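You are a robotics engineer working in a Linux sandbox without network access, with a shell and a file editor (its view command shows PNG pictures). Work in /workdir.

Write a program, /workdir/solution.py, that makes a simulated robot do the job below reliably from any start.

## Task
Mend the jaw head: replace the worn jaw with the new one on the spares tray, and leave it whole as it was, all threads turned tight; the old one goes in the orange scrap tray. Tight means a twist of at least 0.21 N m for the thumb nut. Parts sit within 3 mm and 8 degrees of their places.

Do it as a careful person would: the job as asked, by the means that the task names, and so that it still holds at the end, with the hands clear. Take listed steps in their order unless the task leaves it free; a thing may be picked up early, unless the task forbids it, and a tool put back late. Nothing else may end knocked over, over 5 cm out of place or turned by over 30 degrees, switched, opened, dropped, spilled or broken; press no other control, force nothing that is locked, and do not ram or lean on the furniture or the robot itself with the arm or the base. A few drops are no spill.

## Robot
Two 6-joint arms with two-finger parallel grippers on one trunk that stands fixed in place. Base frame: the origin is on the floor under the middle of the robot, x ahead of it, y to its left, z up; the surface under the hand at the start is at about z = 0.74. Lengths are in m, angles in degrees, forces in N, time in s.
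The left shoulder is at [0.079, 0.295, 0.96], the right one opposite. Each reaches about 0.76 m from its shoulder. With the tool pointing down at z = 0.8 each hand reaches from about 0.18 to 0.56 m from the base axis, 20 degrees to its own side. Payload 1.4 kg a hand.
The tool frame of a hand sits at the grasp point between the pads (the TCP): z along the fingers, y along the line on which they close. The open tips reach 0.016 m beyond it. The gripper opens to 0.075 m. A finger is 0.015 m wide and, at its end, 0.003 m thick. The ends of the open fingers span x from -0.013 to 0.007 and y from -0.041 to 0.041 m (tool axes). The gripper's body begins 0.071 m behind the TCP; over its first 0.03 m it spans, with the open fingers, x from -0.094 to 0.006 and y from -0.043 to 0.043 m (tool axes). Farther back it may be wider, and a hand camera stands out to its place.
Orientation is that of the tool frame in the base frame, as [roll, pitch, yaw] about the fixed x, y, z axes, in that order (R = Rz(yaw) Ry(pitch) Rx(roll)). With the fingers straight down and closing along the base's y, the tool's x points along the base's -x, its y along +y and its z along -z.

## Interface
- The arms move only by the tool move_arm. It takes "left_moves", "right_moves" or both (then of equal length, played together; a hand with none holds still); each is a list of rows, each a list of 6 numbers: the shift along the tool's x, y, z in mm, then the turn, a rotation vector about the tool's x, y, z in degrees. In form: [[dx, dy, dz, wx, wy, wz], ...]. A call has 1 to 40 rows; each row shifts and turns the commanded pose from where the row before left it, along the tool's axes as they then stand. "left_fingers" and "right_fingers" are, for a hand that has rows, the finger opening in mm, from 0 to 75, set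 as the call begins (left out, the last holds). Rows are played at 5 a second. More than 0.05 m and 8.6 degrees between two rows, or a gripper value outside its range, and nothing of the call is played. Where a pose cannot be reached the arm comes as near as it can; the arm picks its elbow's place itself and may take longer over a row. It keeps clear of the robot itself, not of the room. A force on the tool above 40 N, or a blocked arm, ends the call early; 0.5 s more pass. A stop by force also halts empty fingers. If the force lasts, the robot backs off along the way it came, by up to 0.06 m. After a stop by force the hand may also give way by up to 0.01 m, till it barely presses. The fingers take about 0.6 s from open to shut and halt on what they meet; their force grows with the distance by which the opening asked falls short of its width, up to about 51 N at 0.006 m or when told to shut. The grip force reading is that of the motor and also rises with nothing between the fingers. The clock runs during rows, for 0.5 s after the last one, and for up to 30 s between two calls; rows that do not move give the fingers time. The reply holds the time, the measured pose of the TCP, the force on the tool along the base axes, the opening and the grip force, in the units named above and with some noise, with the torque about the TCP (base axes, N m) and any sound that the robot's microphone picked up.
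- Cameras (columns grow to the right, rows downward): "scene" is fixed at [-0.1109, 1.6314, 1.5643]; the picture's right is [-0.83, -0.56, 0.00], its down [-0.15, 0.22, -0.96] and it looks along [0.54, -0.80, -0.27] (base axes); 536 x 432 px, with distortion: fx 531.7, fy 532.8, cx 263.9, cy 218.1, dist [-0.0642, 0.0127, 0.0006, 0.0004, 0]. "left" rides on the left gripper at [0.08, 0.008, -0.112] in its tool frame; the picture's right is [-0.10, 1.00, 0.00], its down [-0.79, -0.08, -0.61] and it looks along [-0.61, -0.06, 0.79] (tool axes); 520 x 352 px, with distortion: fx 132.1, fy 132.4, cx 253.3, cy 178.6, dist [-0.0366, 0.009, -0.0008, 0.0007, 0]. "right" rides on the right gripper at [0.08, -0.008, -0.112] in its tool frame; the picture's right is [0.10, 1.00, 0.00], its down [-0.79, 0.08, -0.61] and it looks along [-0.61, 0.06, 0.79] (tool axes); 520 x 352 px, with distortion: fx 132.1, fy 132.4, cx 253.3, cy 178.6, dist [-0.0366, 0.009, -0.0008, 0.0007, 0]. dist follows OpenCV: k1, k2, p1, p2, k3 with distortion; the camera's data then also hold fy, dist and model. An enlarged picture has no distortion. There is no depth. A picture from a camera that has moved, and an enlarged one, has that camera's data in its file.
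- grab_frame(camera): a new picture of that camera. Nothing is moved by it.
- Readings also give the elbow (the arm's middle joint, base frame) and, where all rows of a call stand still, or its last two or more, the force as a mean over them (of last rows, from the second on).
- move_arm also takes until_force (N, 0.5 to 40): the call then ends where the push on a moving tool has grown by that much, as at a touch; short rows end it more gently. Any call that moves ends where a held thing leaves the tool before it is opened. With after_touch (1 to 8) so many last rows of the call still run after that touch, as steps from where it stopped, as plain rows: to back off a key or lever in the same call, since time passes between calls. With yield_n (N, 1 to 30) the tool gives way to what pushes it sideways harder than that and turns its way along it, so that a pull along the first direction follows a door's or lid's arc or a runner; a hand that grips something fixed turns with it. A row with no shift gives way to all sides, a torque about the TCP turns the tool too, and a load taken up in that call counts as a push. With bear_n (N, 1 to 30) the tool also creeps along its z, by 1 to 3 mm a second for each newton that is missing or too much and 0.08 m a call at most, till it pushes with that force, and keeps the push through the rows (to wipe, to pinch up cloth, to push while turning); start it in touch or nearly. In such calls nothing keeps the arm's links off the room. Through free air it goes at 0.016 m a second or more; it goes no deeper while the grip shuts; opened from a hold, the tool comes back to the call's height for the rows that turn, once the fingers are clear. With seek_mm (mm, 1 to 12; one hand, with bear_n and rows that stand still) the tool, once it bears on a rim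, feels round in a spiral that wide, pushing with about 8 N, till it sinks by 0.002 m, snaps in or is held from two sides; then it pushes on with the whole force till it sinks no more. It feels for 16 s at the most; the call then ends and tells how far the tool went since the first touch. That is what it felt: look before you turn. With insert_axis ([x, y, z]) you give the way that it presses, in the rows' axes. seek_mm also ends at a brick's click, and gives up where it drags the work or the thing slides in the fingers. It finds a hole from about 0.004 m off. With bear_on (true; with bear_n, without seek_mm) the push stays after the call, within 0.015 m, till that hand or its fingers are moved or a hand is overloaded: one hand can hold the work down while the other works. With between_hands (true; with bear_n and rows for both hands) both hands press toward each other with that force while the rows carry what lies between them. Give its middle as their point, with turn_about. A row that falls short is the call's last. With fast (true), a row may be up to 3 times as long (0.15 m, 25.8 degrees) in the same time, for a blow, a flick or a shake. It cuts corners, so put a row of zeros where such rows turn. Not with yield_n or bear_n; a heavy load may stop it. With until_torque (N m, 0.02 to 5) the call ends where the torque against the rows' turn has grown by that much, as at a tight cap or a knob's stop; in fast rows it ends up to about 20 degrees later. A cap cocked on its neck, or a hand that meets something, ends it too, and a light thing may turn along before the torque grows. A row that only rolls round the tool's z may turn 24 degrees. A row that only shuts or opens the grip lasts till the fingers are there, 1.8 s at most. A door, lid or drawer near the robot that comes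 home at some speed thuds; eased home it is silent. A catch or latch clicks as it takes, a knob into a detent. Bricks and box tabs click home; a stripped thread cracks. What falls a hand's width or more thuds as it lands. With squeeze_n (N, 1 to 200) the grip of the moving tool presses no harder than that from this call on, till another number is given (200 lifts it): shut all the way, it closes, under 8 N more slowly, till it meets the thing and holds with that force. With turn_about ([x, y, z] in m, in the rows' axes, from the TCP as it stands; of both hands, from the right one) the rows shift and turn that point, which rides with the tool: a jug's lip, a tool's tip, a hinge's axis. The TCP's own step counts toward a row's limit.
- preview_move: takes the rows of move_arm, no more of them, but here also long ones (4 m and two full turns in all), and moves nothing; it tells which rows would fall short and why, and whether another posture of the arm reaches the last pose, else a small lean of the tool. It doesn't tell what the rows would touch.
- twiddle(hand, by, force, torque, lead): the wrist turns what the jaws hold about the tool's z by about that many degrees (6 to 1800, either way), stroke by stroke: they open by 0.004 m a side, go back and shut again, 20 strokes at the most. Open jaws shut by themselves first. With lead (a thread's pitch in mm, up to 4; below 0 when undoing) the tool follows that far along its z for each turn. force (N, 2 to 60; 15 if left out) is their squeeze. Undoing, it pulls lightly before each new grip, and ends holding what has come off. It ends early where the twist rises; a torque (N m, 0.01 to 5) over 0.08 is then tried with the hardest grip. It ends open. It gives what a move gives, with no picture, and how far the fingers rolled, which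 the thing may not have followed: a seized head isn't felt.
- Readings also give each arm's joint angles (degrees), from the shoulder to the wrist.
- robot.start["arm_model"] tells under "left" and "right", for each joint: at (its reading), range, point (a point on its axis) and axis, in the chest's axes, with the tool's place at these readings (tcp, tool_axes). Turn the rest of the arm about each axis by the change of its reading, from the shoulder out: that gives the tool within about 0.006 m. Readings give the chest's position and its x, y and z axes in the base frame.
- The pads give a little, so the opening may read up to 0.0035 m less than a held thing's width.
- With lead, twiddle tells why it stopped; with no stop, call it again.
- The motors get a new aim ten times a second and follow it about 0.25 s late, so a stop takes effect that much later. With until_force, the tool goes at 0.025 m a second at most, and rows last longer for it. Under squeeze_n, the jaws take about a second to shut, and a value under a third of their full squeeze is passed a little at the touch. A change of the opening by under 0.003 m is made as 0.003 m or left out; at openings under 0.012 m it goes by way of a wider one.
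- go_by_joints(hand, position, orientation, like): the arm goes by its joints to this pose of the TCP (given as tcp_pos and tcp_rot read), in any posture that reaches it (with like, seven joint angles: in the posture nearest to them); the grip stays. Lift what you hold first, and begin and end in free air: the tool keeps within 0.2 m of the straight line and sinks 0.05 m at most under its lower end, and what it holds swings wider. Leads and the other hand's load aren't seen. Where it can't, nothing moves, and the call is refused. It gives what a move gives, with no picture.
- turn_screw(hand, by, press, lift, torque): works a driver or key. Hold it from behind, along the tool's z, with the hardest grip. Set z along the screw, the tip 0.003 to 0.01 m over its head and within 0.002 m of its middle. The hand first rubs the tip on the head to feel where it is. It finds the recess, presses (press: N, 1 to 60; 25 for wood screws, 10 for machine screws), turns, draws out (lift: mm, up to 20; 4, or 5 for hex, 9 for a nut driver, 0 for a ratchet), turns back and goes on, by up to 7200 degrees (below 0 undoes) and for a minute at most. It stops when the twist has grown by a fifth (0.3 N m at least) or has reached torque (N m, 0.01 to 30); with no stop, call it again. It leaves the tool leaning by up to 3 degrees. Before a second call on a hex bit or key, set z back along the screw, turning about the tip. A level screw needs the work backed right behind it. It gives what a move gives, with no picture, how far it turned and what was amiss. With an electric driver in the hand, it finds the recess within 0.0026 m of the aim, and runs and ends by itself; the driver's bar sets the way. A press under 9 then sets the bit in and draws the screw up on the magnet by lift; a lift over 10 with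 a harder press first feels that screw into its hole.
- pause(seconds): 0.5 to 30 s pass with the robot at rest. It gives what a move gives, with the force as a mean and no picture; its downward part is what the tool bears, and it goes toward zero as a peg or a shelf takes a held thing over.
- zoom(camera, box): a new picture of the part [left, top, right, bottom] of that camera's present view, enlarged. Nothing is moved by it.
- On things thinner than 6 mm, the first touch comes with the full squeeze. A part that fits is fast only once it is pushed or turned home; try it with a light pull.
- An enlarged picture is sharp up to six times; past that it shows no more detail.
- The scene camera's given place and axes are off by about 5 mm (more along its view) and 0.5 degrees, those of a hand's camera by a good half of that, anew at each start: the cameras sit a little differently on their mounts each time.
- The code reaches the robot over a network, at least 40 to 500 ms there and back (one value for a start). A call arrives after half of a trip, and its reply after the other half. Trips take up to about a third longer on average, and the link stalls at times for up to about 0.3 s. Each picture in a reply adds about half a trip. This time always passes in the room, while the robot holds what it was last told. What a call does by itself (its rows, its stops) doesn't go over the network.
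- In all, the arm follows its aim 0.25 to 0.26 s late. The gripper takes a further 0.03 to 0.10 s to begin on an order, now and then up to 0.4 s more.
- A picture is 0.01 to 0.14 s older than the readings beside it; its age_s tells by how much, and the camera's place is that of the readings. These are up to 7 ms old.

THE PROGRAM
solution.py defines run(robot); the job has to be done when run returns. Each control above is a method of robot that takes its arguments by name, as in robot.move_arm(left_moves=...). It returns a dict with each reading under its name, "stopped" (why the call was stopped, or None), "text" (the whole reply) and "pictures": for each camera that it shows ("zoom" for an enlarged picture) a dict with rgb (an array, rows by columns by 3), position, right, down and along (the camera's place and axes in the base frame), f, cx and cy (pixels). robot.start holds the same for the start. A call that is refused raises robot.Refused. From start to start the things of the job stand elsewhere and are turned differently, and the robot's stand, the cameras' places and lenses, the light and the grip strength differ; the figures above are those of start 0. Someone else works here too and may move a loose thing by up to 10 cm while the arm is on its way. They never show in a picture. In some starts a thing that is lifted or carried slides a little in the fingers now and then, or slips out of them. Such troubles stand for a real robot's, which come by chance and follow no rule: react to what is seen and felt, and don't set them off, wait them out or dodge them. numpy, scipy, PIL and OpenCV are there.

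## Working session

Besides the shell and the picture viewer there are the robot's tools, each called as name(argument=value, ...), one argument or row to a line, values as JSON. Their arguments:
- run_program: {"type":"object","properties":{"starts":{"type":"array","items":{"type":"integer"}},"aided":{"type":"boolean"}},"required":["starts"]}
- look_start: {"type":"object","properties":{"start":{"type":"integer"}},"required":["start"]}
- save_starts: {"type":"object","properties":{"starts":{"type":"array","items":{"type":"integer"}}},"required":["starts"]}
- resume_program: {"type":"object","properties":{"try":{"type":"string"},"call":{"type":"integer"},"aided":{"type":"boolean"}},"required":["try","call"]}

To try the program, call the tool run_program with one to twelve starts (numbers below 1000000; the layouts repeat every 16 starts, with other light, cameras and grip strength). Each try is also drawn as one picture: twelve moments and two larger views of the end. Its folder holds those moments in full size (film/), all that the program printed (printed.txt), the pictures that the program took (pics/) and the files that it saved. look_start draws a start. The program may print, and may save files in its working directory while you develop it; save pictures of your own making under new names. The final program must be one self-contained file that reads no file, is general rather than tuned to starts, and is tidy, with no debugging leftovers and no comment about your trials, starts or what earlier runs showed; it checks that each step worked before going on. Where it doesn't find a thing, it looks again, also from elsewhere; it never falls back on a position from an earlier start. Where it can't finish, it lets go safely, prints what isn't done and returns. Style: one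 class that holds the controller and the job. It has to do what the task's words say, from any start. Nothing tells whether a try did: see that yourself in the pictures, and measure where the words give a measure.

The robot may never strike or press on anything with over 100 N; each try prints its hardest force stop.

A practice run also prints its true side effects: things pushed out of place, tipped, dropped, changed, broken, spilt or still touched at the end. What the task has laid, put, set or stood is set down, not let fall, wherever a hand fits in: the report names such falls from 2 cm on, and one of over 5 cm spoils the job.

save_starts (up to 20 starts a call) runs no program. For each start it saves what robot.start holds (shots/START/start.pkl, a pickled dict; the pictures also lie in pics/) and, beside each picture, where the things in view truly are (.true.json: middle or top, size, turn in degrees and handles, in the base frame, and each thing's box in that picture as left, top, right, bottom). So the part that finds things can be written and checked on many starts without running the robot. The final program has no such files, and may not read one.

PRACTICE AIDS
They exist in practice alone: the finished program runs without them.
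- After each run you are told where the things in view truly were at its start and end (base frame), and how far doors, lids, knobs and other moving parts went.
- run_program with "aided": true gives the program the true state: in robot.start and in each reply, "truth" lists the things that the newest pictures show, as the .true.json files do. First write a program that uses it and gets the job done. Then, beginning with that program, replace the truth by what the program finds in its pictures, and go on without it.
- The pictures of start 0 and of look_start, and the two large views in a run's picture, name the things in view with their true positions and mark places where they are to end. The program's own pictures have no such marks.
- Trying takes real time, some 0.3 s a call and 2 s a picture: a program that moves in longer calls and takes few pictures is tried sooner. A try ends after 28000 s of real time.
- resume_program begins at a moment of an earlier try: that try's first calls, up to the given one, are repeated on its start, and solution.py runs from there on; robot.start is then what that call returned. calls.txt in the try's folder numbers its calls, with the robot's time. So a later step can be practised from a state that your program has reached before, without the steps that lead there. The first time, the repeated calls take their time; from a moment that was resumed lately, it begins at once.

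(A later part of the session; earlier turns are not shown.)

```bash
cd /workdir && cat dev/vis.py
```

```text
from functools import lru_cache, partial
from itertools import islice
from types import SimpleNamespace

import cv2
import numpy as np
from scipy.optimize import least_squares
from scipy.spatial import ConvexHull
from scipy.spatial.transform import Rotation

# ---------------------------------------------------------------- rigid motions (4 x 4, mm)

def frame(p=(0, 0, 0), yaw=0.0, R=None):
    c, s = np.cos(np.radians(yaw)), np.sin(np.radians(yaw))
    T = np.array([[c, -s, 0, p[0]], [s, c, 0, p[1]], [0, 0, 1, p[2]], [0, 0, 0, 1]], float)
    if R is not None:
        T[:3, :3] = R
    return T

def turn(rotvec):
    return frame(R=cv2.Rodrigues(np.radians(np.array(rotvec, float)))[0])

def inv(T):
    return frame(-T[:3, :3].T @ T[:3, 3], R=T[:3, :3].T)

def apply(T, points):
    return np.asarray(points, float) @ T[:3, :3].T + T[:3, 3]

def twist(T):
    """Shift (mm) and rotation vector (degrees) of T."""
    return np.r_[T[:3, 3], Rotation.from_matrix(T[:3, :3]).as_rotvec(degrees=True)]

def untwist(v):
    return frame(v[:3]) @ turn(v[3:])

def raised(T, height):
    return frame([0, 0, height]) @ T

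def heading(T):
    return np.degrees(np.arctan2(T[1, 0], T[0, 0]))

def lean(T):
    return np.degrees(np.arccos(np.clip(T[2, 2], -1, 1)))

def tipped(T, point, rotvec):
    """The pose turned about an outer point."""
    return frame(point) @ turn(rotvec) @ frame(-np.asarray(point)) @ T

def levelled(T, middle):
    """The pose turned about its point middle so that its steepest axis is plumb."""
    k = np.abs(T[2, :3]).argmax()
    swing = np.cross(T[:3, k] * np.sign(T[2, k]), [0, 0, 1])
    size = np.linalg.norm(swing) + 1e-12
    return tipped(T, apply(T, middle), swing / size * np.degrees(np.arcsin(size)))

def wrap(angle, period=360.0):
    return (angle + period / 2) % period - period / 2

# ---------------------------------------------------------------- shapes

def rect(x0, x1, y0, y1):
    return np.array([[x0, y0], [x1, y0], [x1, y1], [x0, y1]], float)

def ngon(x, y, r, n=16):
    a = np.arange(n) * 2 * np.pi / n
    return np.c_[x + r * np.cos(a), y + r * np.sin(a)]

def segment(a, b, n=None, step=3.0):
    """Edge samples (point, tangent) along a straight edge."""
    a, b = np.array(a, float), np.array(b, float)
    length = np.linalg.norm(b - a)
    n = n or max(2, int(length / step))
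    return np.c_[a + np.outer((np.arange(n) + .5) / n, b - a), np.tile((b - a) / length, (n, 1))]

def loop(poly, z, n=None, step=3.0):
    return np.vstack([segment([*a, z], [*b, z], n, step) for a, b in zip(poly, np.roll(poly, -1, 0))])

def uprights(poly, z0, z1, n=3):
    return np.vstack([segment([*a, z0], [*a, z1], n) for a in poly])

def circle(x, y, r, z, n=24):
    a = (np.arange(n) + .5) * 2 * np.pi / n
    c, s, o = np.cos(a), np.sin(a), np.zeros(n)
    return np.c_[x + r * c, y + r * s, z + o, -s, c, o]

def prism(poly, z0, z1):
    """Half spaces (normal, offset) of an upright convex prism."""
    d = np.roll(poly, -1, 0) - poly
    n = np.c_[d[:, 1], -d[:, 0]] / np.linalg.norm(d, axis=1)[:, None]
    return np.vstack([np.c_[n, np.zeros(len(n)), (n * poly).sum(1)], [0, 0, 1, z1], [0, 0, -1, -z0]])

def shape(edges=(), rods=(), solids=()):
    """Sharp edges, upright cylinders (x, y, r, z0, z1) and the convex solids that hide things."""
    solids = list(solids) + [prism(ngon(x, y, r), z0, z1) for x, y, r, z0, z1 in rods]
    return dict(edges=np.vstack(edges) if len(edges) else np.zeros((0, 6)), rods=list(rods), solids=solids)

def moved_solids(solids, T):
    return [np.c_[s[:, :3] @ T[:3, :3].T, s[:, 3] + s[:, :3] @ T[:3, :3].T @ T[:3, 3]] for s in solids]

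def merge(*placed):
    """One shape out of (shape, upright pose) pairs."""
    edges, rods, solids = [], [], []
    for s, T in placed:
        edges.append(np.c_[apply(T, s['edges'][:, :3]), s['edges'][:, 3:] @ T[:3, :3].T])
        rods += [(*apply(T, [x, y, 0])[:2], r, z0 + T[2, 3], z1 + T[2, 3]) for x, y, r, z0, z1 in s['rods']]
        solids += moved_solids(s['solids'], T)
    return dict(edges=np.vstack(edges), rods=rods, solids=solids)

def outline(s, eye, n=5):
    """The shape's edge samples, with the cylinders' flanks as seen from eye."""
    rows = [s['edges']]
    for x, y, r, z0, z1 in s['rods']:
        d = eye[:2] - [x, y]
        half = np.arccos(min(1.0, r / np.linalg.norm(d)))
        for a in np.arctan2(d[1], d[0]) + np.array([half, -half]):
            u, v = x + r * np.cos(a), y + r * np.sin(a)
            rows.append(segment([u, v, z0], [u, v, z1], n))
    return np.vstack(rows)

def hidden(points, eye, solids, slack=0.35):
    """Which points have one of the solids between them and the eye."""
    if not solids or not len(points):
        return np.zeros(len(points), bool)
    planes = np.vstack(solids).astype(np.float32)
    first = np.cumsum([0] + [len(s) for s in solids[:-1]])
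    room = planes[:, 3] - np.float32(slack) - points.astype(np.float32) @ planes[:, :3].T
    rate = (eye - points).astype(np.float32) @ planes[:, :3].T
    rate[np.abs(rate) < 1e-6] = 1e-6
    t = room / rate
    enter = np.maximum.reduceat(np.where(rate < 0, t, 0), first, axis=1)
    leave = np.minimum.reduceat(np.where(rate > 0, t, 1), first, axis=1)
    return (np.minimum(leave, 1) > np.maximum(enter, 0)).any(1)

def any_within(points, solids):
    return any((points @ s[:, :3].T < s[:, 3]).all(1).any() for s in solids)

# ---------------------------------------------------------------- pictures

def camera_pose(pic):
    R = Rotation.from_matrix(np.c_[pic['right'], pic['down'], pic['along']]).as_matrix()
    return frame(np.array(pic['position']) * 1000, R=R)

def pixels(pic, P):
    """Pixels of points that are given in the camera's frame."""
    z = np.maximum(P[..., 2], 1e-3)
    x, y = P[..., 0] / z, P[..., 1] / z
    if pic.get('dist') is not None:
        k1, k2, p1, p2, k3 = pic['dist']
        r2 = np.minimum(x * x + y * y, 9.0)
        g = 1 + r2 * (k1 + r2 * (k2 + r2 * k3))
        x, y = x * g + 2 * p1 * x * y + p2 * (r2 + 2 * x * x), y * g + p1 * (r2 + 2 * y * y) + 2 * p2 * x * y
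    return np.stack([pic['cx'] + pic['f'] * x, pic['cy'] + pic.get('fy', pic['f']) * y], -1)

def inside(pic, uv, margin=3):
    h, w = pic['rgb'].shape[:2]
    return (uv[..., 0] > margin) & (uv[..., 0] < w - 1 - margin) & (uv[..., 1] > margin) & (uv[..., 1] < h - 1 - margin)

def tones(pic):
    """Brightness and two colour differences, on a scale on which dark edges count too."""
    if 'tones' not in pic:
        r, g, b = cv2.split(np.log(cv2.GaussianBlur(pic['rgb'].astype(np.float32), (0, 0), 0.7) + 25))
        pic['tones'] = cv2.merge([(r + 2 * g + b) / 4, r - g, 0.7 * (g - b)])
        pic['grain'] = 0.008 + 1.2 * np.percentile(np.linalg.norm(np.diff(pic['tones'], axis=1), axis=2), 50)
    return pic['tones']

def sample(image, uv):
    uv = uv.astype(np.float32)
    return cv2.remap(image, uv[..., 0], uv[..., 1], cv2.INTER_LINEAR, borderMode=cv2.BORDER_REPLICATE)

def project_edges(pic, T, edges):
    """Pixels, unit normals and camera-frame points of edge samples; T leads into the camera's frame."""
    P = apply(T, edges[:, :3])
    uv = pixels(pic, P)
    t = pixels(pic, P + 0.1 * edges[:, 3:] @ T[:3, :3].T) - uv
    t /= np.linalg.norm(t, axis=1)[:, None] + 1e-12
    return uv, np.c_[t[:, 1], -t[:, 0]], P

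def edge_pull(pic, uv, normal, sigma):
    """For each sample: the way along its normal to the edge nearby (pixels), and how clear that edge is (0..1)."""
    step = 0.5 if sigma < 2 else 1.0
    reach = int(np.ceil((2.5 * sigma + 1.5) / step))
    s = np.arange(-reach, reach + 1) * step
    along = np.c_[-normal[:, 1], normal[:, 0]]
    line = uv[:, None] + normal[:, None] * s[None, :, None]
    profile = sum(sample(tones(pic), line + k * along[:, None]) for k in (-3, -1.5, 0, 1.5, 3)) / 5
    slope = np.linalg.norm(profile[:, 2:] - profile[:, :-2], axis=2) / (2 * step)
    a, b, c = slope[:, :-2], slope[:, 1:-1], slope[:, 2:]
    place = s[2:-2] + step * np.clip((a - c) / np.minimum(2 * (a - 2 * b + c), -1e-9), -.5, .5)
    weight = ((b >= a) & (b > c)) * b ** 4 / (b ** 4 + pic['grain'] ** 4) * np.sqrt(b / 0.06) * np.exp(-0.5 * (place / sigma) ** 2)
    total = weight.sum(1)
    return (weight * place).sum(1) / (total + 1e-9), total / (total + 0.25)

def seen_edges(pic, T, s, blockers=()):
    """The shape's edge samples that are in plain view; blockers are solids in the camera's frame."""
    eye = inv(T)[:3, 3]
    edges = outline(s, eye)
    P = apply(T, edges[:, :3])
    sight = edges[:, :3] - eye
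    endwise = np.abs((sight * edges[:, 3:]).sum(1)) > 0.97 * np.linalg.norm(sight, axis=1)
    edges = edges[(P[:, 2] > 15) & inside(pic, pixels(pic, P), 5) & ~endwise]
    edges = edges[~hidden(edges[:, :3], eye, s['solids'])]
    return edges[~hidden(apply(T, edges[:, :3]), np.zeros(3), list(blockers))]

def refine(shots, T, blockers=(), reach=6.0, give=(10, 10, 10, 5, 5, 5), anchor=None):
    """Fits the pose T (shape to camera) to the edges in (picture, shape) pairs.

    reach: how far to look for an edge at first (pixels).
    give: how far (mm, degrees, in the shape's axes) the pose may be expected to lie from the anchor.
    Returns the pose, the share of the samples that lie on an edge, and their number."""
    anchor = T if anchor is None else anchor
    prior = np.diag(1 / np.array(give, float) ** 2)
    nudges = [untwist(0.01 * d) for d in np.eye(6)]
    sigmas = [*np.geomspace(reach, 1, int(np.ceil(3 * np.log(reach))) + 1), 1.0]
    for k, sigma in enumerate(sigmas):
        if k % 3 == 0 or k == len(sigmas) - 1:
            visible = [(pic, seen_edges(pic, T, s, blockers)) for pic, s in shots]
            visible = [(pic, edges) for pic, edges in visible if len(edges)]
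            if not visible:
                return T, 0.0, 0
        for _ in range(2):
            rows, pulls = [], []
            for pic, edges in visible:
                uv, normal, _ = project_edges(pic, T, edges)
                pulls.append(edge_pull(pic, uv, normal, sigma))
                rows.append(np.stack([((pixels(pic, apply(T @ d, edges[:, :3])) - uv) * normal).sum(1) * 100 for d in nudges], 1))
            J, (pull, clear) = np.vstack(rows), np.hstack(pulls)
            w = clear / (1 + (pull / sigma) ** 2) / (2 * sigma) ** 2
            off = twist(inv(anchor) @ T)
            T = T @ untwist(np.linalg.solve(J.T @ (J * w[:, None]) + prior, J.T @ (w * pull) - prior @ off))
    return T, float(np.mean((clear > 0.3) & (np.abs(pull) < 1.2))), len(pull)

def edge_maps(pic, spread):
    """For eight directions of the normal: how near each pixel lies to a clear edge of that direction (0..1)."""
    t = cv2.GaussianBlur(tones(pic), (0, 0), 0.8)
    gx, gy = cv2.Sobel(t, -1, 1, 0) / 8, cv2.Sobel(t, -1, 0, 1) / 8
    c, s, power = (gx * gx - gy * gy).sum(2), (2 * gx * gy).sum(2), (gx * gx + gy * gy).sum(2)
    norm = np.hypot(c, s) + 1e-12
    strength = power / (power + (1.5 * pic['grain']) ** 2)
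    disc = cv2.getStructuringElement(cv2.MORPH_ELLIPSE, (2 * spread + 1,) * 2)
    maps = []
    for a in np.arange(8) * np.pi / 4:
        match = np.maximum(0, (c * np.cos(a) + s * np.sin(a)) / norm) ** 3 * strength
        maps.append(cv2.GaussianBlur(cv2.dilate(match.astype(np.float32), disc), (0, 0), 0.7 * spread))
    maps = np.array(maps)
    return maps - 0.5 * maps.mean(0)

def search(pic, view, s, guesses, radius, step, blockers, keep, colour):
    """Slides each guessed pose (world) level over the table; gives the poses whose edges match best.

    view leads from the world into the camera's frame. With a colour, only edges at that colour count."""
    shifts = lattice(radius, step)
    depth = max(40.0, (view @ guesses[0])[2, 3])
    spread = int(np.clip(round(0.4 * step * pic['f'] / depth), 1, 6))
    maps = edge_maps(pic, spread)
    if colour:
        maps *= cv2.dilate(colours(pic)[colour].astype(np.uint8), np.ones((2 * spread + 5,) * 2))
    h, w = maps.shape[1:]
    found = []
    for guess in guesses:
        edges = seen_edges(pic, view @ guess, s, blockers)
        if len(edges) < 20:
            continue
        _, normal, P = project_edges(pic, view @ guess, edges[::max(1, len(edges) // 200)])
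        way = np.round(np.arctan2(normal[:, 1], normal[:, 0]) * 8 / np.pi).astype(int) % 8
        uv = pixels(pic, P + (shifts @ view[:3, :3].T)[:, None])
        u, v = np.clip(uv[..., 0] + .5, 0, w - 1).astype(int), np.clip(uv[..., 1] + .5, 0, h - 1).astype(int)
        score = (maps[way, v, u] * inside(pic, uv)).mean(1)
        found += [(score[i], frame(shifts[i]) @ guess) for i in np.argsort(-score)[:12]]
    best = []
    for _, T in sorted(found, key=lambda f: -f[0])[:600]:
        gaps = [twist(inv(B) @ T) for B in best]
        if all(np.linalg.norm(g[:3]) > 2.1 * step or np.linalg.norm(g[3:]) > 25 for g in gaps):
            best.append(T)
            if len(best) == keep:
                break
    return best

def colours(pic):
    """Masks of the colours that matter here, judged against the grey of the table."""
    if 'colours' not in pic:
        r, g, b = cv2.split(np.log(cv2.GaussianBlur(pic['rgb'].astype(np.float32), (0, 0), 0.8) + 6))
        warm, yellow = r - g, g - b
        grey = (np.abs(warm) < 0.2) & (np.abs(yellow) < 0.25)
        if grey.mean() > 0.1:
            warm, yellow = warm - np.median(warm[grey]), yellow - np.median(yellow[grey])
        pic['colours'] = dict(red=(warm > 0.35) & (yellow < 0.55 * warm),
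                              orange=(warm > 0.55) & (yellow > 0.55 * warm) & (yellow < 1.8 * warm),
                              brass=(yellow > 0.4) & (warm > 0.05) & (warm < 0.62 * yellow),
                              green=(warm < -0.3) & (yellow > 0.1))
    return pic['colours']

def plain(pic):
    """Mask of the pixels that are smooth and nearly grey, as the bare table is."""
    t = cv2.GaussianBlur(tones(pic), (0, 0), 1.0)
    slope = np.hypot(cv2.Sobel(t, -1, 1, 0), cv2.Sobel(t, -1, 0, 1)).max(2) / 8
    return (slope < 0.022) & ~np.any(list(colours(pic).values()), axis=0)

def plan_view(pic, camera, image, middle, half, cell, z):
    """The image as seen from above on the plane at height z, and which cells the picture covers."""
    ticks = np.arange(-half, half + cell / 2, cell)
    grid = np.stack(np.broadcast_arrays(middle[0] + ticks[:, None], middle[1] + ticks[None, :], float(z)), -1)
    P = apply(inv(camera), grid)
    uv = pixels(pic, P)
    seen = inside(pic, uv, 1) & (P[..., 2] > 0.3 * np.linalg.norm(P, axis=-1))
    return sample(image.astype(np.float32), uv), seen, grid

def patches(pic, camera, colour, middle, half, heights, cell, join):
    """The patches of a colour that show at all these heights: pose (x along the longer side), sides and area (mm2)."""
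    views = [plan_view(pic, camera, colours(pic)[colour], middle, half, cell, z) for z in heights]
    mask = np.all([(image > 0.5) & seen for image, seen, _ in views], axis=0)
    count, labels = cv2.connectedComponents(cv2.dilate(mask.astype(np.uint8), np.ones((int(join / cell) | 1,) * 2)))
    for k in range(1, count):
        cells = views[0][2][(labels == k) & mask][:, :2].astype(np.float32)
        (x, y), sides, angle = cv2.minAreaRect(cells)
        yield frame([x, y, 0], angle + 90 * (sides[1] > sides[0])), np.sort(sides)[::-1] + cell / 2, len(cells) * cell ** 2

# ---------------------------------------------------------------- kinematics

def forward(arm, q):
    """Tool pose in the base frame for six joint angles, and its Jacobian (per degree)."""
    T, axes, points = np.eye(4), [], []
    for axis, point, angle in zip(arm.axes, arm.points, q - arm.rest):
        axes.append(T[:3, :3] @ axis)
        points.append(apply(T, point))
        step = turn(axis * angle)
        step[:3, 3] = point - step[:3, :3] @ point
        T = T @ step
    T = T @ arm.tcp
    axes = np.array(axes)
    return T, np.vstack([np.radians(np.cross(axes, T[:3, 3] - np.array(points))).T, axes.T])

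def difference(A, B):
    """Shift and turn (about the pose's own point, in the outer axes) that lead from pose B to pose A."""
    return np.r_[A[:3, 3] - B[:3, 3], twist(frame(R=A[:3, :3] @ B[:3, :3].T))[3:]]

def nudged(T, d):
    return frame(T[:3, 3] + d[:3], R=turn(d[3:])[:3, :3] @ T[:3, :3])

def inverse(arm, T, q):
    """Joint angles near q for a tool pose, and by how much (mm) they miss it."""
    q, scale = np.array(q, float), np.array([1, 1, 1, 3, 3, 3])
    for _ in range(25):
        now, J = forward(arm, q)
        error = difference(T, now) * scale
        if np.linalg.norm(error) < 0.02:
            return q, 0.0
        J = J * scale[:, None]
        step = np.linalg.solve(J.T @ J + 0.01 * np.eye(6), J.T @ error)
        q += step * min(1, 25 / np.abs(step).max())
    return q, np.linalg.norm(error)

def pointing(point, yaw, tilt, pad=(1, 0, 10)):
    """Tool pose with the pads at the point, the camera behind as seen along yaw, and the fingers raised forward by tilt."""
    return frame(point, yaw) @ turn([0, -tilt, 0]) @ frame(R=np.diag([-1., 1, -1])) @ frame(-np.array(pad, float))

def bearing(T):
    """The yaw of a tool pose, as pointing takes it."""
    return np.degrees(np.arctan2(-T[0, 1], T[1, 1]))

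def tilt_of(T):
    """The tilt of a tool pose, as pointing takes it."""
    z = frame(yaw=-bearing(T))[:3, :3] @ T[:3, 2]
    return np.degrees(np.arctan2(z[0], -z[2]))

def prism_corners(poly, z0, z1):
    return np.array([[x, y, z] for x, y in poly for z in (z0, z1)], float)


def box_of(s):
    return np.array([[*s['edges'][:, :2].min(0), 0], s['edges'][:, :3].max(0)])

def box_distance(points, pose, box):
    local = apply(inv(pose), points)
    return np.linalg.norm(local - np.clip(local, *box), axis=-1)

def lattice(radius, step):
    """Level shifts on a square grid within the radius."""
    ticks = np.arange(-(radius // step), radius // step + 1) * step
    return np.array([(x, y, 0) for x in ticks for y in ticks if np.hypot(x, y) <= radius + 1e-6], float)
```

```bash
cd /workdir && cat dev/parts.py
```

```text
from vis import *

# ---------------------------------------------------------------- the parts (mm, each standing on z = 0)

STUDS = (-70.0, 70.0)
POCKETS = (45.0, 135.0, -135.0, -45.0)
PITCH = 1.25
LOWEST_TILT, HIGHEST_TILT = -39, 45


def hull(points):
    faces = np.unique(ConvexHull(points).equations.round(5), axis=0)
    return np.c_[faces[:, :3], -faces[:, 3]]


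def octagon(x, y, corner):
    half = np.array([[corner - x, -y], [x - corner, -y], [x, corner - y], [x, y - corner]], float)
    return np.vstack([half, -half])


def jaw_seat(angle):
    return frame([0, 0, 20], angle) @ frame([30, 0, 0])


def base_shape():
    plate = rect(-58, 78, -92, 92)
    edges = [loop(plate, 16.1, step=5), loop(plate, 4.3, step=5), circle(66.5, 0, 5.3, 64.4, 8)]
    rods = [(66.5, 0, 5.5, 20, 64)]
    for y in STUDS:
        side = np.sign(y)
        edges += [circle(0, y, 9, 20, 16), circle(0, y, 9, 65, 20), circle(0, y, 3.1, 85.3, 10), circle(0, side * 104, 4.7, 7.8, 10),
                  loop(rect(-12, 12, *sorted([side * 92, side * 114])), 4, 4)]
        rods += [(0, y, 9, 20, 65), (0, y, 3.9, 65, 83.5)]
    walls = [prism(rect(*r), 0, 6.5) for r in ((-10, 18, 10.6, 14.6), (-10, 18, -14.6, -10.6), (17.6, 21.6, -15, 15))]
    return shape(edges, rods, [prism(plate, 0, 17)] + [s for a in POCKETS for s in moved_solids(walls, jaw_seat(a))])


def nut_shape():
    edges = [circle(0, 0, 15, 4.5, 32), circle(0, 0, 15, 13.7, 32), circle(0, 0, 4.1, 14, 12), circle(0, 0, 9, 0, 28), circle(0, 0, 4.6, 0, 12)]
    return shape(edges, [(0, 0, 15, 4.3, 14), (0, 0, 9, 0, 4.3)])


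def bridge_shape():
    plate = rect(-21.2, 21.2, -86, 86)
    edges = [loop(plate, 0.6, step=4), loop(plate, 7.9, step=4), circle(0, 0, 19.8, 29.8, 36), circle(0, 0, 20, 8, 36)]
    return shape(edges + [circle(0, y, 4.2, 8, 12) for y in STUDS], [(0, 0, 20, 8, 30)], [prism(plate, 0, 8)])


def ring_shape():
    tab, slot = rect(-88, -53, -7, 7), np.c_[octagon(9.1, 4.35, 2.7), np.zeros(8)]
    edges = [circle(0, 0, 53.7, 0, 80), circle(0, 0, 53.7, 8, 80), circle(0, 0, 16.3, 8, 24), circle(-79, 0, 6, 32, 14)]
    edges += [loop(apply(frame(yaw=a) @ frame([-24.1, 24.1, 0], 4.8), slot)[:, :2], 8) for a in (0, 90, 180, 270)]
    for z in (0, 8):
        edges += [segment([*a, z], [*b, z]) for a, b in zip(tab[[2, 3, 0]], tab[[3, 0, 1]])]
    return shape(edges, [(0, 0, 53.7, 0, 8), (-79, 0, 7, 8, 30)], [prism(tab, 0, 8)])


def jaw_shape():
    body = np.array([[-17, -5.4], [-11.1, -10], [17, -10], [17, 10], [-11.1, 10], [-17, 5.4]], float)
    edges = [loop(body, 0), loop(body, 36), uprights(body, 0, 36, 10), circle(4, 0, 4, 36, 12), circle(4, 0, 4, 41.7, 12)]
    return shape(edges, [(4, 0, 4, 36, 41.7)], [prism(body, 0, 36)])


def finger_shape(gap):
    """The outlines of both fingers in the tool's frame, as the hand's camera sees them."""
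    far = [(-10.7, 0, 8), (-17.9, 0.07, 0), (-31.4, 1.0, -15), (-49.2, 2.16, -35)]
    outer = [(6.57, 2.59, 15), (6.55, 3.96, 8), (6.47, 5.39, 0), (6.75, 7.54, -12.84), (6.74, 16.84, -35), (6.98, 24.9, -55)]
    tip = [(5.6, 0.5, 16), (5.6, 2, 16)]
    lines = [(np.array(line) + [0, gap / 2, 0]) * [1, side, 1] for line in (far, outer, tip) for side in (1, -1)]
    return shape([segment(a, b, 6) for line in lines for a, b in zip(line, line[1:])])


@lru_cache(maxsize=None)
def gripper_solids(gap):
    """What the gripper hides, a little enlarged, in the tool's frame."""
    tip = [(8, -1, 17), (8, 4, 17), (-3, -1, 17), (-3, 4, 17), (8, -1, -14), (8, 9, -14), (-31, -1, -14), (-31, 5, -14)]
    root = [(8, -1, -12), (8, 9, -12), (-29, -1, -12), (-29, 5, -12), (8, 0, -71), (8, 33, -71), (-75, 1, -71), (-75, 25, -71)]
    fingers = [hull((np.array(p) + [0, gap / 2, 0]) * [1, side, 1]) for p in (tip, root) for side in (1, -1)]
    return fingers + [prism(rect(-94, 9, -65, 65), -220, -62)]


BASE = base_shape()
CAMERA_HOUSING = prism(rect(9, 108, -35, 35), -150, -92)
HEAD_BOX = np.array([[-88.0, -114, 0], [78, 114, 95]])
TRAY_FLOOR = 4.0

# period: the turn after which it looks the same; falls: the turns after which it can lie when it has fallen over;
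# pad: where the fingers take it; yaws: from which sides they put it in; sides: from which others they can lift it;
# widths: along its y and its x; weight (N) and its middle; entry: how far it slides down to its seat.
KINDS = dict(
    nut=dict(shape=nut_shape(), colour='brass', period=20, step=20, falls=((180, 0, 0), (0, 90, 0)),
             pad=(0, 0, 9), yaws=(0,), sides=(), widths=(30, 30), weight=0.7, middle=(0, 0, 8), entry=12.3),
    bridge=dict(shape=bridge_shape(), colour=None, period=180, step=6, falls=((0, 90, 0),),
                pad=(0, 0, 19), yaws=(0, 180), sides=(), widths=(40, 40), weight=2.4, middle=(0, 0, 9), entry=20.3),
    ring=dict(shape=ring_shape(), colour=None, period=360, step=6, falls=(),
              pad=(-79, 0, 21), yaws=(-80, 80), sides=(-55, 55, -110, 110), widths=(14, 14), weight=1.9, middle=(-12, 0, 5), entry=7.0),
    jaw=dict(shape=jaw_shape(), colour='brass', period=360, step=15, falls=((90, 0, 0), (-90, 0, 0), (0, 90, 0), (0, -90, 0)),
             pad=(1, 0, 23), yaws=(180, 0), sides=(90, -90), widths=(20, 34), weight=1.9, middle=(0, 0, 18), entry=8.0))


def points_of(thing, pose):
    return apply(pose, thing.shape['edges'][:, :3])


def resting(part, T):
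    """The part turned as T is, with its middle over the origin and its lowest point on the table."""
    R = frame(R=T[:3, :3])
    return frame([*-apply(R, part.middle)[:2], -points_of(part, R)[:, 2].min()]) @ R


def lies(part):
    """For each face that the part can rest on, its poses over the origin."""
    poses = [resting(part, turn(fall)) for fall in ((0, 0, 0), *part.falls)]
    return [[frame(yaw=a) @ T for a in range(0, part.period if abs(T[2, 2]) > 0.5 else 360, part.step)] for T in poses]


def width_in(part, grasp):
    return part.widths[int(abs(grasp[0, 1]) > 0.7)]


def laid(part, grasp):
    """How the part comes down on the table in this grasp: as nearly upright as the hand can tilt."""
    tilt = tilt_of(grasp)
    left_over = min((0, 90, -90, 180, -180), key=lambda a: not LOWEST_TILT - 9 < tilt - a < HIGHEST_TILT + 9)
    swing = tilt - np.clip(tilt - left_over, LOWEST_TILT, HIGHEST_TILT)
    return resting(part, turn(frame(yaw=bearing(grasp))[:3, 1] * swing))
```

```bash
cd /workdir && sed -n 1,520p dev/job.py
```

```text
from parts import *

SIDES = ('left', 'right')
STIFFNESS = np.array([80.0, 80, 80, 10, 10, 10])
WIGGLE = np.array([0.8, 0.7, -0.9, 1.5, 1.5, 1.5])
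STROKES = ((10, 85), (15, 72), (20, 60), (25, 55), (28, 48), (32, 40))
TILTS = (20, 12, 28, 4, 36, 43)
ODD_TILTS = (-10, -25, -45, 51, -135, 141, -70, 110)
MAP_HALF, MAP_CELL = 450, 5
TRAVEL_HEIGHT = 135
NUT_OPENING = 42
THREAD_LENGTH = 7.5
TIGHT, TWIST_AIMED = 0.21, 0.34


class JawHeadJob:
    """Mends the jaw head. Poses are 4 x 4 matrices in mm, in the head's own frame unless they say otherwise."""

    def __init__(self, robot):
        self.robot = robot
        self.reading = robot.start
        self.head = frame([0, 0, 740])
        self.arms = [self.make_arm(side) for side in SIDES]
        self.worker = self.active = self.worn = None
        self.sightings = []
        self.bare = np.zeros((2 * MAP_HALF // MAP_CELL + 1,) * 2, bool)
        self.parts = []
        self.jaws = [self.add_part(f'jaw {k + 1}', 'jaw', jaw_seat(angle)) for k, angle in enumerate(POCKETS)]
        self.ring = self.add_part('cam ring', 'ring', frame([0, 0, 56]))
        self.bridge = self.add_part('funnel bridge', 'bridge', frame([0, 0, 65]))
        self.nuts = [self.add_part(f'thumb nut {k + 1}', 'nut', frame([0, y, 73])) for k, y in enumerate(STUDS)]
        self.new = self.add_part('new jaw', 'jaw')
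        self.spares = self.make_tray('spares tray', 'green', 135, 117, 16)
        self.scrap = self.make_tray('scrap tray', 'orange', 146, 116, 30)

    def add_part(self, name, kind, seat=None):
        part = SimpleNamespace(name=name, kind=kind, seat=seat, pose=seat, seated=seat is not None, lost=seat is None,
                               dropped=False, box=box_of(KINDS[kind]['shape']), **KINDS[kind])
        self.parts.append(part)
        return part

    def make_tray(self, name, colour, length, width, height):
        box = np.array([[-length / 2, -width / 2, 0], [length / 2, width / 2, height]])
        rim = shape([loop(rect(*box[:, 0] + [d, -d], *box[:, 1] + [d, -d]), height) for d in (1, 6)])
        return SimpleNamespace(name=name, colour=colour, box=box, shape=rim, pose=None, whole=False, area=2500.0)

    def make_arm(self, side):
        model, used = self.robot.start['arm_model'][side], [0, 1, 3, 4, 5, 6]
        chest = frame(np.array(self.reading['chest position']) * 1000, R=np.array(self.reading['chest axes']).T)
        axes = np.array(model['axis'])[used] @ chest[:3, :3].T
        tcp = chest @ frame(np.array(model['tcp']) * 1000, R=np.array(model['tool_axes']).T)
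        arm = SimpleNamespace(side=side, rest=np.array(model['at'])[used], limits=np.array(model['range'])[used],
                              points=apply(chest, np.array(model['point'])[used] * 1000),
                              axes=axes / np.linalg.norm(axes, axis=1)[:, None],
                              tcp=frame(tcp[:3, 3], R=Rotation.from_matrix(tcp[:3, :3]).as_matrix()),
                              offsets=np.zeros(6), fix=np.zeros(6), sag=np.zeros(6), held=None, grip=None, load=0.0,
                              finger_shots=[], measured=False)
        arm.command = self.read_pose(arm)
        arm.q = self.read_joints(arm)
        arm.lens = dict(self.robot.start['pictures'][side])
        arm.mount = arm.given_mount = inv(camera_pose(arm.lens)) @ arm.command
        return arm

    # ------------------------------------------------------------ readings

    def read_pose(self, arm):
        R = Rotation.from_euler('xyz', self.reading[arm.side + '_tcp_rot'], degrees=True).as_matrix()
        return frame(np.array(self.reading[arm.side + '_tcp_pos']) * 1000, R=R)

    def read_joints(self, arm):
        return inverse(arm, self.read_pose(arm), np.array(self.reading[arm.side + '_joint angles'])[[0, 1, 3, 4, 5, 6]])[0]

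    def gap(self, arm):
        return self.reading[arm.side + '_finger_gap'] * 1000

    def torque(self, arm):
        """The torque on the tool about the vertical (N m); a nut that resists tightening makes it positive."""
        return self.reading[arm.side + '_ft_torque'][2]

    def modelled(self, arm, q):
        return inv(self.head) @ forward(arm, q + arm.offsets)[0]

    def tool(self, arm):
        """Where the tool truly is, as far as the readings and the last look tell."""
        return nudged(self.modelled(arm, self.read_joints(arm)), arm.fix)

    def droop(self, arm, q):
        """How far the soft joints give under the weight in the hand (degrees)."""
        if not arm.load:
            return np.zeros(6)
        T, J = forward(arm, q)
        force = np.array([0, 0, -arm.load])
        moment = np.cross(T[:3, :3] @ apply(arm.grip, arm.held.middle), force)
        return np.degrees((np.degrees(J[:3].T @ force) + J[3:].T @ moment) / 1000 / STIFFNESS)

    def aim(self, arm):
        """Where the tool should come to rest with its present command."""
        return nudged(self.modelled(arm, arm.q + self.droop(arm, arm.q)), arm.fix + arm.sag)

    def lag(self, arm):
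        return difference(self.tool(arm), self.aim(arm))

    def camera(self, arm):
        return self.tool(arm) @ inv(arm.mount)

    def azimuth(self, arm, point):
        d = np.asarray(point)[:3] - apply(inv(self.head), arm.points[0])
        return np.degrees(np.arctan2(d[1], d[0]))

    def span(self, arm, point):
        return np.linalg.norm((np.asarray(point)[:3] - apply(inv(self.head), arm.points[0]))[:2])

    def place_of(self, part):
        return next((self.tool(arm) @ arm.grip for arm in self.arms if arm.held is part), part.pose)

    # ------------------------------------------------------------ moving

    def solve(self, arm, T, near=None):
        """Motor angles that bring the tool to T, and the room left to the joints' limits."""
        if near is None:
            swing = wrap(self.azimuth(arm, T[:3, 3]) + heading(self.head))
            roll = wrap(bearing(T) + heading(self.head) - swing)
            near = np.array([swing * arm.axes[0, 2], 25, 70, 60, 90, roll * np.sign(arm.axes[5, 2])])
        q, miss = inverse(arm, self.head @ nudged(T, -arm.fix - arm.sag), near + arm.offsets)
        q = q - arm.offsets - self.droop(arm, q)
        return q, -miss if miss else min((q - arm.limits[:, 0]).min(), (arm.limits[:, 1] - q).min())

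    def play(self, arm, path, fingers=None, **options):
        """Sends the arm through a list of motor angles; tells whether it got to their end."""
        if fingers is not None:
            options[arm.side + '_fingers'] = float(fingers)
        for start in range(0, len(path), 40):
            rows, pose = [], arm.command
            for q in np.clip(path[start:start + 40], arm.limits[:, 0] + 1, arm.limits[:, 1] - 1):
                step = forward(arm, q)[0]
                rows.append([float(v) for v in twist(inv(pose) @ step)])
                pose = step
            self.reading = self.robot.move_arm(**{arm.side + '_moves': rows}, **options)
            stopped = self.reading['stopped'] or 'out of reach' in self.reading['text']
            arm.command, arm.q = (self.read_pose(arm), self.read_joints(arm)) if stopped else (pose, q)
            self.noted(arm)
            if arm.held is not None and self.gap(arm) < width_in(arm.held, inv(arm.grip)) - 5:
                part = self.let_go(arm)
                part.dropped = True
                raise self.lose(part, 'slipped out of the fingers')
            if stopped and 'until_torque' in options:
                return False
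            if stopped:
                raise RuntimeError(f'the {arm.side} arm was stopped on its way')
        return True

    def lose(self, part, how):
        part.lost, part.seated = True, False
        return RuntimeError(f'the {part.name} {how}')

    def line(self, arm, poses, speed=30.0, spin=7.5):
        """Motor angles along straight lines through the poses; the wrist turns the way that stays within its range."""
        path, q, A = [], arm.q, self.aim(arm)
        for B in poses:
            out = [self.azimuth(arm, T[:3, 3]) for T in (A, B)]
            swing = wrap(bearing(B) - out[1]) - wrap(bearing(A) - out[0]) + wrap(out[1] - out[0])
            rest = difference(frame(yaw=-swing) @ B, A)[3:]
            shift = B[:3, 3] - A[:3, 3]
            n = int(np.ceil(max(np.linalg.norm(shift) / speed, np.hypot(swing, np.linalg.norm(rest)) / spin, 1e-3)))
            for s in np.arange(1, n + 1) / n:
                R = frame(yaw=s * swing) @ turn(s * rest) @ A
                q, room = self.solve(arm, frame(A[:3, 3] + s * shift, R=R[:3, :3]), q)
                if room < -4:
                    raise RuntimeError(f'the {arm.side} arm does not reach far enough')
                path.append(q)
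            A = B
        return path

    def move(self, arm, *poses, settle=False, speed=30.0, fingers=None, **options):
        """A settled move ends with a dying wiggle, which leaves every joint in the middle of its friction and play."""
        path = self.line(arm, poses, speed)
        path.append(path[-1])
        if settle:
            path += [path[-1] + WIGGLE * size * (-1) ** k for k, size in enumerate(np.linspace(1.5, 0.2, 16))] + [path[-1]] * 2
        arrived = self.play(arm, path, fingers, **options)
        if settle:
            lag = self.lag(arm)
            arm.sag = arm.sag + lag * (1.0 if np.linalg.norm(lag[:3]) > 2.0 else 0.4)
        return arrived

    def set_fingers(self, arm, opening, rows=4, **options):
        self.play(arm, [arm.q] * rows, opening, **options)

    def in_base(self, arm, x, y, z, yaw, tilt):
        """A pose given in the base frame, with y and yaw counted toward the arm's own side."""
        out = 1 if arm.side == 'left' else -1
        return inv(self.head) @ pointing([x, out * y, z], out * yaw, tilt)

    def call_up(self, arm):
        """Makes this arm the one at work: the other makes way, and an arm that has not worked yet is measured."""
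        if self.active is not arm:
            if self.active is not None:
                self.park(self.active)
            self.active = arm
        if not arm.measured:
            self.study_head(arm)

    def travel(self, arm, goal, **options):
        """Up to a safe height, across and down."""
        start = self.aim(arm)
        ends = [raised(T, max(0, TRAVEL_HEIGHT - T[2, 3])) for T in (start, goal)]
        near = np.linalg.norm((goal - start)[:2, 3]) < 15 and abs(wrap(bearing(goal) - bearing(start))) < 10
        self.move(arm, *([] if near else ends), goal, speed=30.0 if arm.held is None else 15.0, **options)

    def park(self, arm):
        self.travel(arm, self.in_base(arm, 290, 400, 960, 10, 20))

    # ------------------------------------------------------------ looking

    def snap(self, arm, points, least=44.0):
        """An enlarged picture that takes in the points."""
        P = apply(inv(self.camera(arm)), points)
        uv = pixels(arm.lens, P[P[:, 2] > 15] if (P[:, 2] > 15).any() else np.array([[0, 0, 1.0]]))
        size = np.array(arm.lens['rgb'].shape[1::-1], float)
        low, high = np.clip(uv.min(0), 0, size), np.clip(uv.max(0), 0, size)
        half = size / size[0] * np.clip(((high - low + 6) / 2 * size[0] / size).max(), least, size[0] / 2)
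        middle = np.clip((low + high) / 2, half, size - half)
        box = [int(round(v)) for v in (*(middle - half), *(middle + half))]
        return self.robot.zoom(camera=arm.side, box=box)['pictures']['zoom']

    def wide(self, arm):
        return self.robot.grab_frame(camera=arm.side)['pictures'][arm.side]

    def hand_in_view(self, arm):
        return moved_solids(gripper_solids(round(self.gap(arm), 1)), arm.mount)

    def blockers(self, arm, part=None):
        """The solids, in the camera's frame, that may hide the part, or else the head."""
        view = inv(self.camera(arm))
        solids = self.hand_in_view(arm)
        if part is not None:
            solids += moved_solids(BASE['solids'], view)
        for other in self.parts:
            if other is not part and not other.lost and (part is not None or not other.seated):
                solids += moved_solids(other.shape['solids'], view @ self.place_of(other))
        return solids

    def head_shape(self):
        return merge((BASE, np.eye(4)), *[(p.shape, p.pose) for p in self.parts if p.seated and not p.lost])

    def fits(self, pic, view, s, guesses, blockers, radius, step, keep=4, colour=None, **options):
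        """The fits that start from the search's likeliest poses, the best first: pose (world), share, count."""
        reach = float(np.clip(1.2 * step * pic['f'] / max(40, (view @ guesses[0])[2, 3]), 3, 12))
        likeliest = search(pic, view, s, guesses, radius, step, blockers, keep, colour)
        found = [refine([(pic, s)], view @ T, blockers, reach, **options) for T in likeliest]
        found = sorted(found, key=lambda f: -f[1] * f[2] / (f[2] + 15))
        return [(inv(view) @ T, share, count) for T, share, count in found] or [(guesses[0], 0.0, 0)]

    def look_at_head(self, arm, doubt=0.0, note=False):
        """Measures where the tool truly is from a picture of the head, and gives that picture."""
        s = self.head_shape()
        pic = self.snap(arm, prism_corners(rect(-62, 78, -100, 100), 0, 90))
        view, blockers = inv(self.camera(arm)), self.blockers(arm)
        T, share, count = refine([(pic, s)], view, blockers, 7)
        if share < 0.75 or doubt:
            guesses = [frame([0, 0, z], yaw) for z in (-9, 0, 9) for yaw in (-4, 0, 4)]
            found, *quality = self.fits(pic, view, s, guesses, blockers, max(doubt, 16), 4)[0]
            if quality[0] > share:
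                T, (share, count) = view @ found, quality
        self.log('head', arm.side, round(share, 2), count, twist(inv(view) @ T))
        self.show('head', pic, T, s, blockers)
        if share < 0.66 or count < 100:
            return None
        q = self.read_joints(arm)
        if note:
            self.sightings.append((arm, q, inv(T)))
            self.calibrate()
        arm.fix = difference(inv(T) @ arm.mount, self.modelled(arm, q))
        return pic

    def look_at_fingers(self, arm):
        """Measures how the camera sits on the hand."""
        gap = self.gap(arm)
        pic = self.snap(arm, apply(self.tool(arm), [[6, y * (gap / 2 + 14), z] for y in (-1, 1) for z in (26, -42)]))
        arm.finger_shots.append((pic, finger_shape(gap)))
        starts = [arm.mount] + [arm.given_mount @ frame(d) for d in ([3, 0, -4], [-3, 0, 4], [3, 0, 2], [-3, 0, -2], [0, 3, 0], [0, -3, 0])]
        fits = [refine(arm.finger_shots, T, reach=12, give=(3, 3, 4, .3, .3, .3), anchor=arm.given_mount) for T in starts]
        arm.mount, share, _ = max(fits, key=lambda f: f[1])
        self.log('fingers', arm.side, round(share, 2), twist(inv(arm.given_mount) @ arm.mount))
        return share

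    def close_up(self, arm, part, pose, margin):
        return self.snap(arm, np.vstack([points_of(part, pose) + d for d in margin * np.vstack([np.eye(3), -np.eye(3)])]))

    def leeway(self, pose, give=(8, 8, 5, 1, 1, 8)):
        """How far a part that lies level may be off (mm, degrees), in its own axes."""
        return np.sqrt(np.square(np.reshape(give, (2, 3))) @ np.square(pose[:3, :3])).ravel()

    def measure(self, arm, part, give=None):
        """Fits the part's pose in a close picture; tells whether it was found about where it was expected."""
        held = arm.held is part
        view, blockers, guess = inv(self.camera(arm)), self.blockers(arm, part), self.place_of(part)
        give = np.array(give, float) if give else np.full(6, 5.0) if held else self.leeway(guess)
        pic = self.close_up(arm, part, guess, 8)
        T, share, count = refine([(pic, part.shape)], view @ guess, blockers, 10, give)
        if share < 0.8:
            swings = [self.tool(arm)[:3, 1] * a for a in (-24, -16, -8, 8, 16, 24)] if held else []
            swings += [(0, 0, a) for a in (-8, 0, 8)]
            guesses = [raised(tipped(guess, apply(guess, part.pad), s), z) for s in swings for z in (-8, -4, 0, 4, 8)]
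            found, *quality = self.fits(pic, view, part.shape, guesses, blockers, min(14, 2 * give[0]), 2, give=give)[0]
            if quality[0] > share + 0.03:
                T, (share, count) = view @ found, quality
        self.log('measure', part.name, round(share, 2), count, twist(inv(view @ guess) @ T), 'at', twist(inv(view) @ T))
        self.show(part.name, pic, T, part.shape, blockers)
        if share < 0.64 or count < 20:
            return False
        part.pose = inv(view) @ T
        if held:
            arm.grip = inv(arm.mount) @ T
        return True

    def calibrate(self):
        """Fits the head's place and the joints' offsets to all sightings of the head."""
        def misfit(x):
            head = frame(x[:3], x[3])
            rows = [x[4:] / 2.0, [(x[2] - 740) / 5.0]]
            for arm, q, camera in self.sightings:
                offsets = x[4 + 6 * SIDES.index(arm.side):][:6]
                rows.append(difference(head @ camera @ arm.mount, forward(arm, q + offsets)[0]) / [1, 1, 1, .2, .2, .2])
            return np.concatenate(rows)

        x = least_squares(misfit, np.r_[self.head[:3, 3], heading(self.head), self.arms[0].offsets, self.arms[1].offsets], method='lm').x
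        self.head = frame(x[:3], x[3])
        for k, arm in enumerate(self.arms):
            arm.offsets, arm.fix = x[4 + 6 * k:10 + 6 * k], np.zeros(6)
        self.log('calib', x, np.abs(misfit(x)[13:]).max())

    # ------------------------------------------------------------ getting to know the bench

    def find_head(self):
        """Looks over the table for the red base plate and checks each red patch against the head's shape."""
        s = self.head_shape()
        for y, yaw in ((230, -10), (330, 15), (160, -35)):
            for arm in self.arms:
                self.move(arm, self.in_base(arm, 330, y, 990, yaw, 22))
            patches_seen = []
            for arm in self.arms:
                for pose, _, area in patches(self.wide(arm), self.camera(arm), 'red', [450, 0], 520, [20], 5, 45):
                    if 3000 < area < 40000 and self.span(arm, pose[:3, 3]) < 620:
                        patches_seen.append((self.span(arm, pose[:3, 3]), arm, pose[:3, 3]))
            for _, arm, p in sorted(patches_seen, key=lambda f: f[0])[:3]:
                pic = self.snap(arm, prism_corners(rect(-135, 135, -135, 135), 0, 60) + [p[0], p[1], 0])
                view, blockers = inv(self.camera(arm)), self.blockers(arm)
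                rough = self.fits(pic, view, s, [frame([p[0], p[1], 0], a) for a in range(0, 360, 6)], blockers, 54, 6)[0]
                guesses = [frame([*rough[0][:2, 3], z], heading(rough[0]) + a) for z in (-20, -10, 0, 10, 20) for a in (-3, 0, 3)]
                found, share, count = max(rough, self.fits(pic, view, s, guesses, blockers, 28, 4)[0], key=lambda f: f[1])
                self.log('find', arm.side, p, share, count, twist(found))
                self.show('find', pic, view @ found, s, blockers)
                if share > 0.66 and count > 150:
                    self.sightings.append((arm, self.read_joints(arm), inv(view @ found)))
                    self.head = self.head @ frame([*found[:2, 3], 0], heading(found))
                    self.calibrate()
                    return
        raise RuntimeError('the jaw head was not found')

    def study_head(self, arm):
        """Looks at the head from several sides, which gives the errors of this arm and of its camera."""
        reach, out = self.span(arm, np.zeros(3)), self.azimuth(arm, np.zeros(3))
        if reach < 530:
            stands = [(-40, 0, 190, 0, 20), (0, 10, 160, 50, 20), (0, -10, 160, -50, 20), (-90, 0, 150, 0, 15)]
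        else:
            stands = [(430 - reach, 0, 220, 0, 20), (470 - reach, -50, 170, 20, 28), (440 - reach, 60, 170, -25, 22)]
        seen, share, arm.finger_shots = 0, 0.0, []
        for k, (x, y, z, yaw, tilt) in enumerate(stands):
            self.travel(arm, frame(yaw=out) @ pointing([x, y, z], yaw, tilt), settle=True, fingers=(60, 30, 45, 75)[k])
            share = self.look_at_fingers(arm)
            if self.look_at_head(arm, doubt=0 if seen else 40, note=True) is not None:
                seen += 1
                self.scan(arm)
        if seen < 2 or share < 0.5:
            raise RuntimeError(f'the {arm.side} hand could not be measured against the head')
        self.sightings = [s for s in self.sightings if s[0] is not arm] + [s for s in self.sightings if s[0] is arm][-seen:]
        self.calibrate()
        arm.measured = True

    def scan(self, arm):
        """Notes where the table is bare, and where the trays stand, by their colours."""
        pic, camera = self.wide(arm), self.camera(arm)
        mask, seen, grid = plan_view(pic, camera, plain(pic), (0, 0), MAP_HALF, MAP_CELL, 0)
        mask = (mask > 0.9) & seen & (np.linalg.norm(grid - camera[:3, 3], axis=-1) < 2.2 * camera[2, 3])
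        mask[mask] = ~hidden(apply(inv(camera), grid[mask]), np.zeros(3), self.hand_in_view(arm))
        labels = cv2.connectedComponents(mask.astype(np.uint8), connectivity=4)[1]
        beside_head = labels[mask & (box_distance(grid, np.eye(4), HEAD_BOX) < 60)]
        if len(beside_head):
            self.bare |= labels == np.bincount(beside_head).argmax()
        for tray in (self.spares, self.scrap):
            for pose, sides, area in patches(pic, camera, tray.colour, (0, 0), MAP_HALF + 120, [1, tray.box[1, 2] - 1], 3, 24):
                whole = np.abs(sides - 2 * tray.box[1, :2]).max() < 9 and area > 6000
                if min(self.span(a, pose[:3, 3]) for a in self.arms) < 750 and (whole or not tray.whole and tray.area < area < 20000):
                    tray.pose, tray.whole, tray.area = pose, whole, area
                    self.log('patch', tray.name, twist(pose), sides, whole)
        self.show('scan', pic, inv(camera), BASE, [])

    def survey(self):
        if self.worker is None:
            self.find_head()
            self.worker, self.active = sorted(self.arms, key=lambda arm: self.span(arm, np.zeros(3)))
        self.call_up(self.worker)
        for tray in (self.spares, self.scrap):
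            if not tray.whole:
                self.find_tray(tray)

    def nearest_arm(self, point):
        arm = min(self.arms, key=lambda arm: self.span(arm, point) - 100 * (arm is self.active))
        self.call_up(arm)
        return arm

    def find_tray(self, tray):
        """Looks for a tray where it was last seen, and else all over the table."""
        places = [] if tray.pose is None else [tray.pose[:3, 3]]
        tray.whole, tray.area = False, 2500.0
        for place in places + [apply(inv(self.head), [480, y, 740]) for y in (-150, -400, 150, 400)] + places:
            arm = self.nearest_arm(place)
            for stand in self.stands_over(arm, place)[:3 if tray.pose is not None else 1]:
                self.travel(arm, stand, fingers=75)
                self.scan(arm)
                if tray.whole:
                    return
        raise RuntimeError(f'the {tray.name} was not found')

    def find_new_jaw(self):
        self.find_tray(self.spares)
        self.new.pose = raised(self.spares.pose, TRAY_FLOOR)
        self.find(self.new)

    def stands_over(self, arm, middle):
        """Poses from which the camera has the table round this point in view; none lies behind the head, where the leaflet stands."""
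        span, out = self.span(arm, middle), self.azimuth(arm, middle)
        level_with_head = span + (10 - middle[0]) / max(np.cos(np.radians(out)), 0.1)
        ahead, tilt = np.clip(min(span - 40, level_with_head), 260, 470) - span, np.interp(span, [220, 500], [0, 24])
        poses = [frame([*middle[:2], 0], out) @ pointing([ahead + x, y, z], yaw, tilt)
                 for x, y, z, yaw in ((0, 0, 165, 0), (0, -40, 165, 30), (0, 40, 165, -30), (-50, 0, 230, 0))]
        return [T for T in poses if self.solve(arm, T)[1] > 3 and self.clear_of_trunk(arm, T)]

    def find(self, part):
        """Searches for a loose part from several sides of its last known place, then ever farther from it."""
        last = part.pose[:3, 3] * [1, 1, 0]
        places = [last + d for d in sorted(lattice(400, 170), key=np.linalg.norm)]
        places = [p for p in places[1:] if apply(self.head, p)[0] > 160 and min(self.span(arm, p) for arm in self.arms) < 620]
        near = [p for p in places if np.linalg.norm(p - last) < 250]
        for place, views in [(last, slice(0, 2)), *[(p, slice(0, 1)) for p in near], (last, slice(2, 4)), *[(p, slice(1, 2)) for p in places]]:
            arm = self.nearest_arm(place)
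            for stand in self.stands_over(arm, place)[views]:
                self.travel(arm, stand, settle=True, fingers=75)
                self.scan(arm)
                for rough in self.spot(arm, part, place):
                    pose = self.make_out(arm, part, rough)
                    if pose is not None:
                        return self.note_found(part, pose)
        raise RuntimeError(f'the {part.name} was not found')

    def spot(self, arm, part, place):
        """The likeliest poses of a part that lies in any way near the place, on the table or on the head."""
        middles = place + lattice(125, 50)
        pic = self.snap(arm, np.vstack([p + prism_corners(ngon(0, 0, 36 + part.box[1, 1], 4), 0, 40) for p in middles]))
        on_head = middles[box_distance(middles, np.eye(4), HEAD_BOX) < 10]
        view, rough = inv(self.camera(arm)), []
        for points in [middles] + [on_head + [0, 0, z] for z in (20, 55, 75) if len(on_head)]:
            guesses = [frame(p) @ T for p in points for poses in lies(part) for T in poses]
            rough += self.fits(pic, view, part.shape, guesses, self.hand_in_view(arm), 36, 3, 8, part.colour, give=(8, 8, 8, 3, 3, 3))
        eye = self.camera(arm)[:3, 3]

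        def sight_line(thing, pose):
            line = apply(pose, thing.middle) - eye
            return line / np.linalg.norm(line)

        taken = [sight_line(p, p.pose) for p in self.parts if p.kind == part.kind and p is not part and not p.lost]
        poses = []
        for pose, share, count in sorted(rough, key=lambda f: -f[1] * f[2] / (f[2] + 15)):
            if share > 0.55 and all(np.linalg.norm(sight_line(part, pose) - line) > 0.05 for line in taken):
                taken.append(sight_line(part, pose))
                poses.append(pose)
                self.log('rough', round(share, 2), count, twist(pose))
        self.show('search ' + part.name, pic, view @ (poses or [part.pose])[0], part.shape, self.hand_in_view(arm))
        return poses[:3]

    def make_out(self, arm, part, rough):
        """Tells from a close picture just how the part lies at a rough pose, level or leaning; None if it is not there."""
        pic, view, blockers = self.close_up(arm, part, rough, 14), inv(self.camera(arm)), self.blockers(arm, part)
        middle, level = apply(rough, part.middle), points_of(part, rough)[:, 2].min()
        line = self.camera(arm)[:3, 3] - middle

        def merit(fit):
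            return (fit[1] - 0.5) * fit[2]

        found = []
        for poses in lies(part):
            height = apply(poses[0], part.middle)[2]
            feet = [middle + line * (level + z + height - middle[2]) / line[2] - [0, 0, height] for z in (-8, 0, 8)]
            guesses = [frame(p) @ T for p in feet for T in poses]
            found.append(max(self.fits(pic, view, part.shape, guesses, blockers, 12, 2, give=self.leeway(poses[0])), key=merit))
        pose, share, count = max(found, key=merit)
        if share < 0.85:
            guesses = [tipped(T, apply(T, part.middle), s) for T, _, _ in found for s in lattice(48, 16)]
            leaning = max(self.fits(pic, view, part.shape, guesses, blockers, 10, 2, 8, give=(8, 8, 8, 8, 8, 8)), key=merit)
            if leaning[1] > share + 0.08:
                pose, share, count = leaning
        self.log('found', part.name, share, count, twist(pose), [(round(f[1], 2), f[2]) for f in found])
        self.show('found ' + part.name, pic, view @ pose, part.shape, blockers)
        if share < 0.76 or count < 30:
            return None
        if part.colour:
            inner = 0.8 * seen_edges(pic, view @ pose, part.shape, blockers)[:, :3] + 0.2 * np.array(part.middle)
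            if sample(colours(pic)[part.colour].astype(np.float32), pixels(pic, apply(view @ pose, inner))[None]).mean() < 0.35:
                return None
        return pose

    def note_found(self, part, pose):
        swing = heading(pose) - heading(part.pose)
        part.pose, part.lost = pose @ frame(yaw=wrap(swing, part.period) - swing if lean(pose) < 45 else 0), False
        off = pose[:3, 3] - part.seat[:3, 3] if part.kind == 'nut' else np.inf * np.ones(3)
        part.seated = np.linalg.norm(off[:2]) < 7 and abs(off[2]) < 14 and lean(pose) < 12

    def stands_over_jaws(self):
        return [frame(yaw=self.azimuth(self.worker, np.zeros(3))) @ pointing([20, 0, 135], yaw, 20) for yaw in (0, 40, -40)]
```

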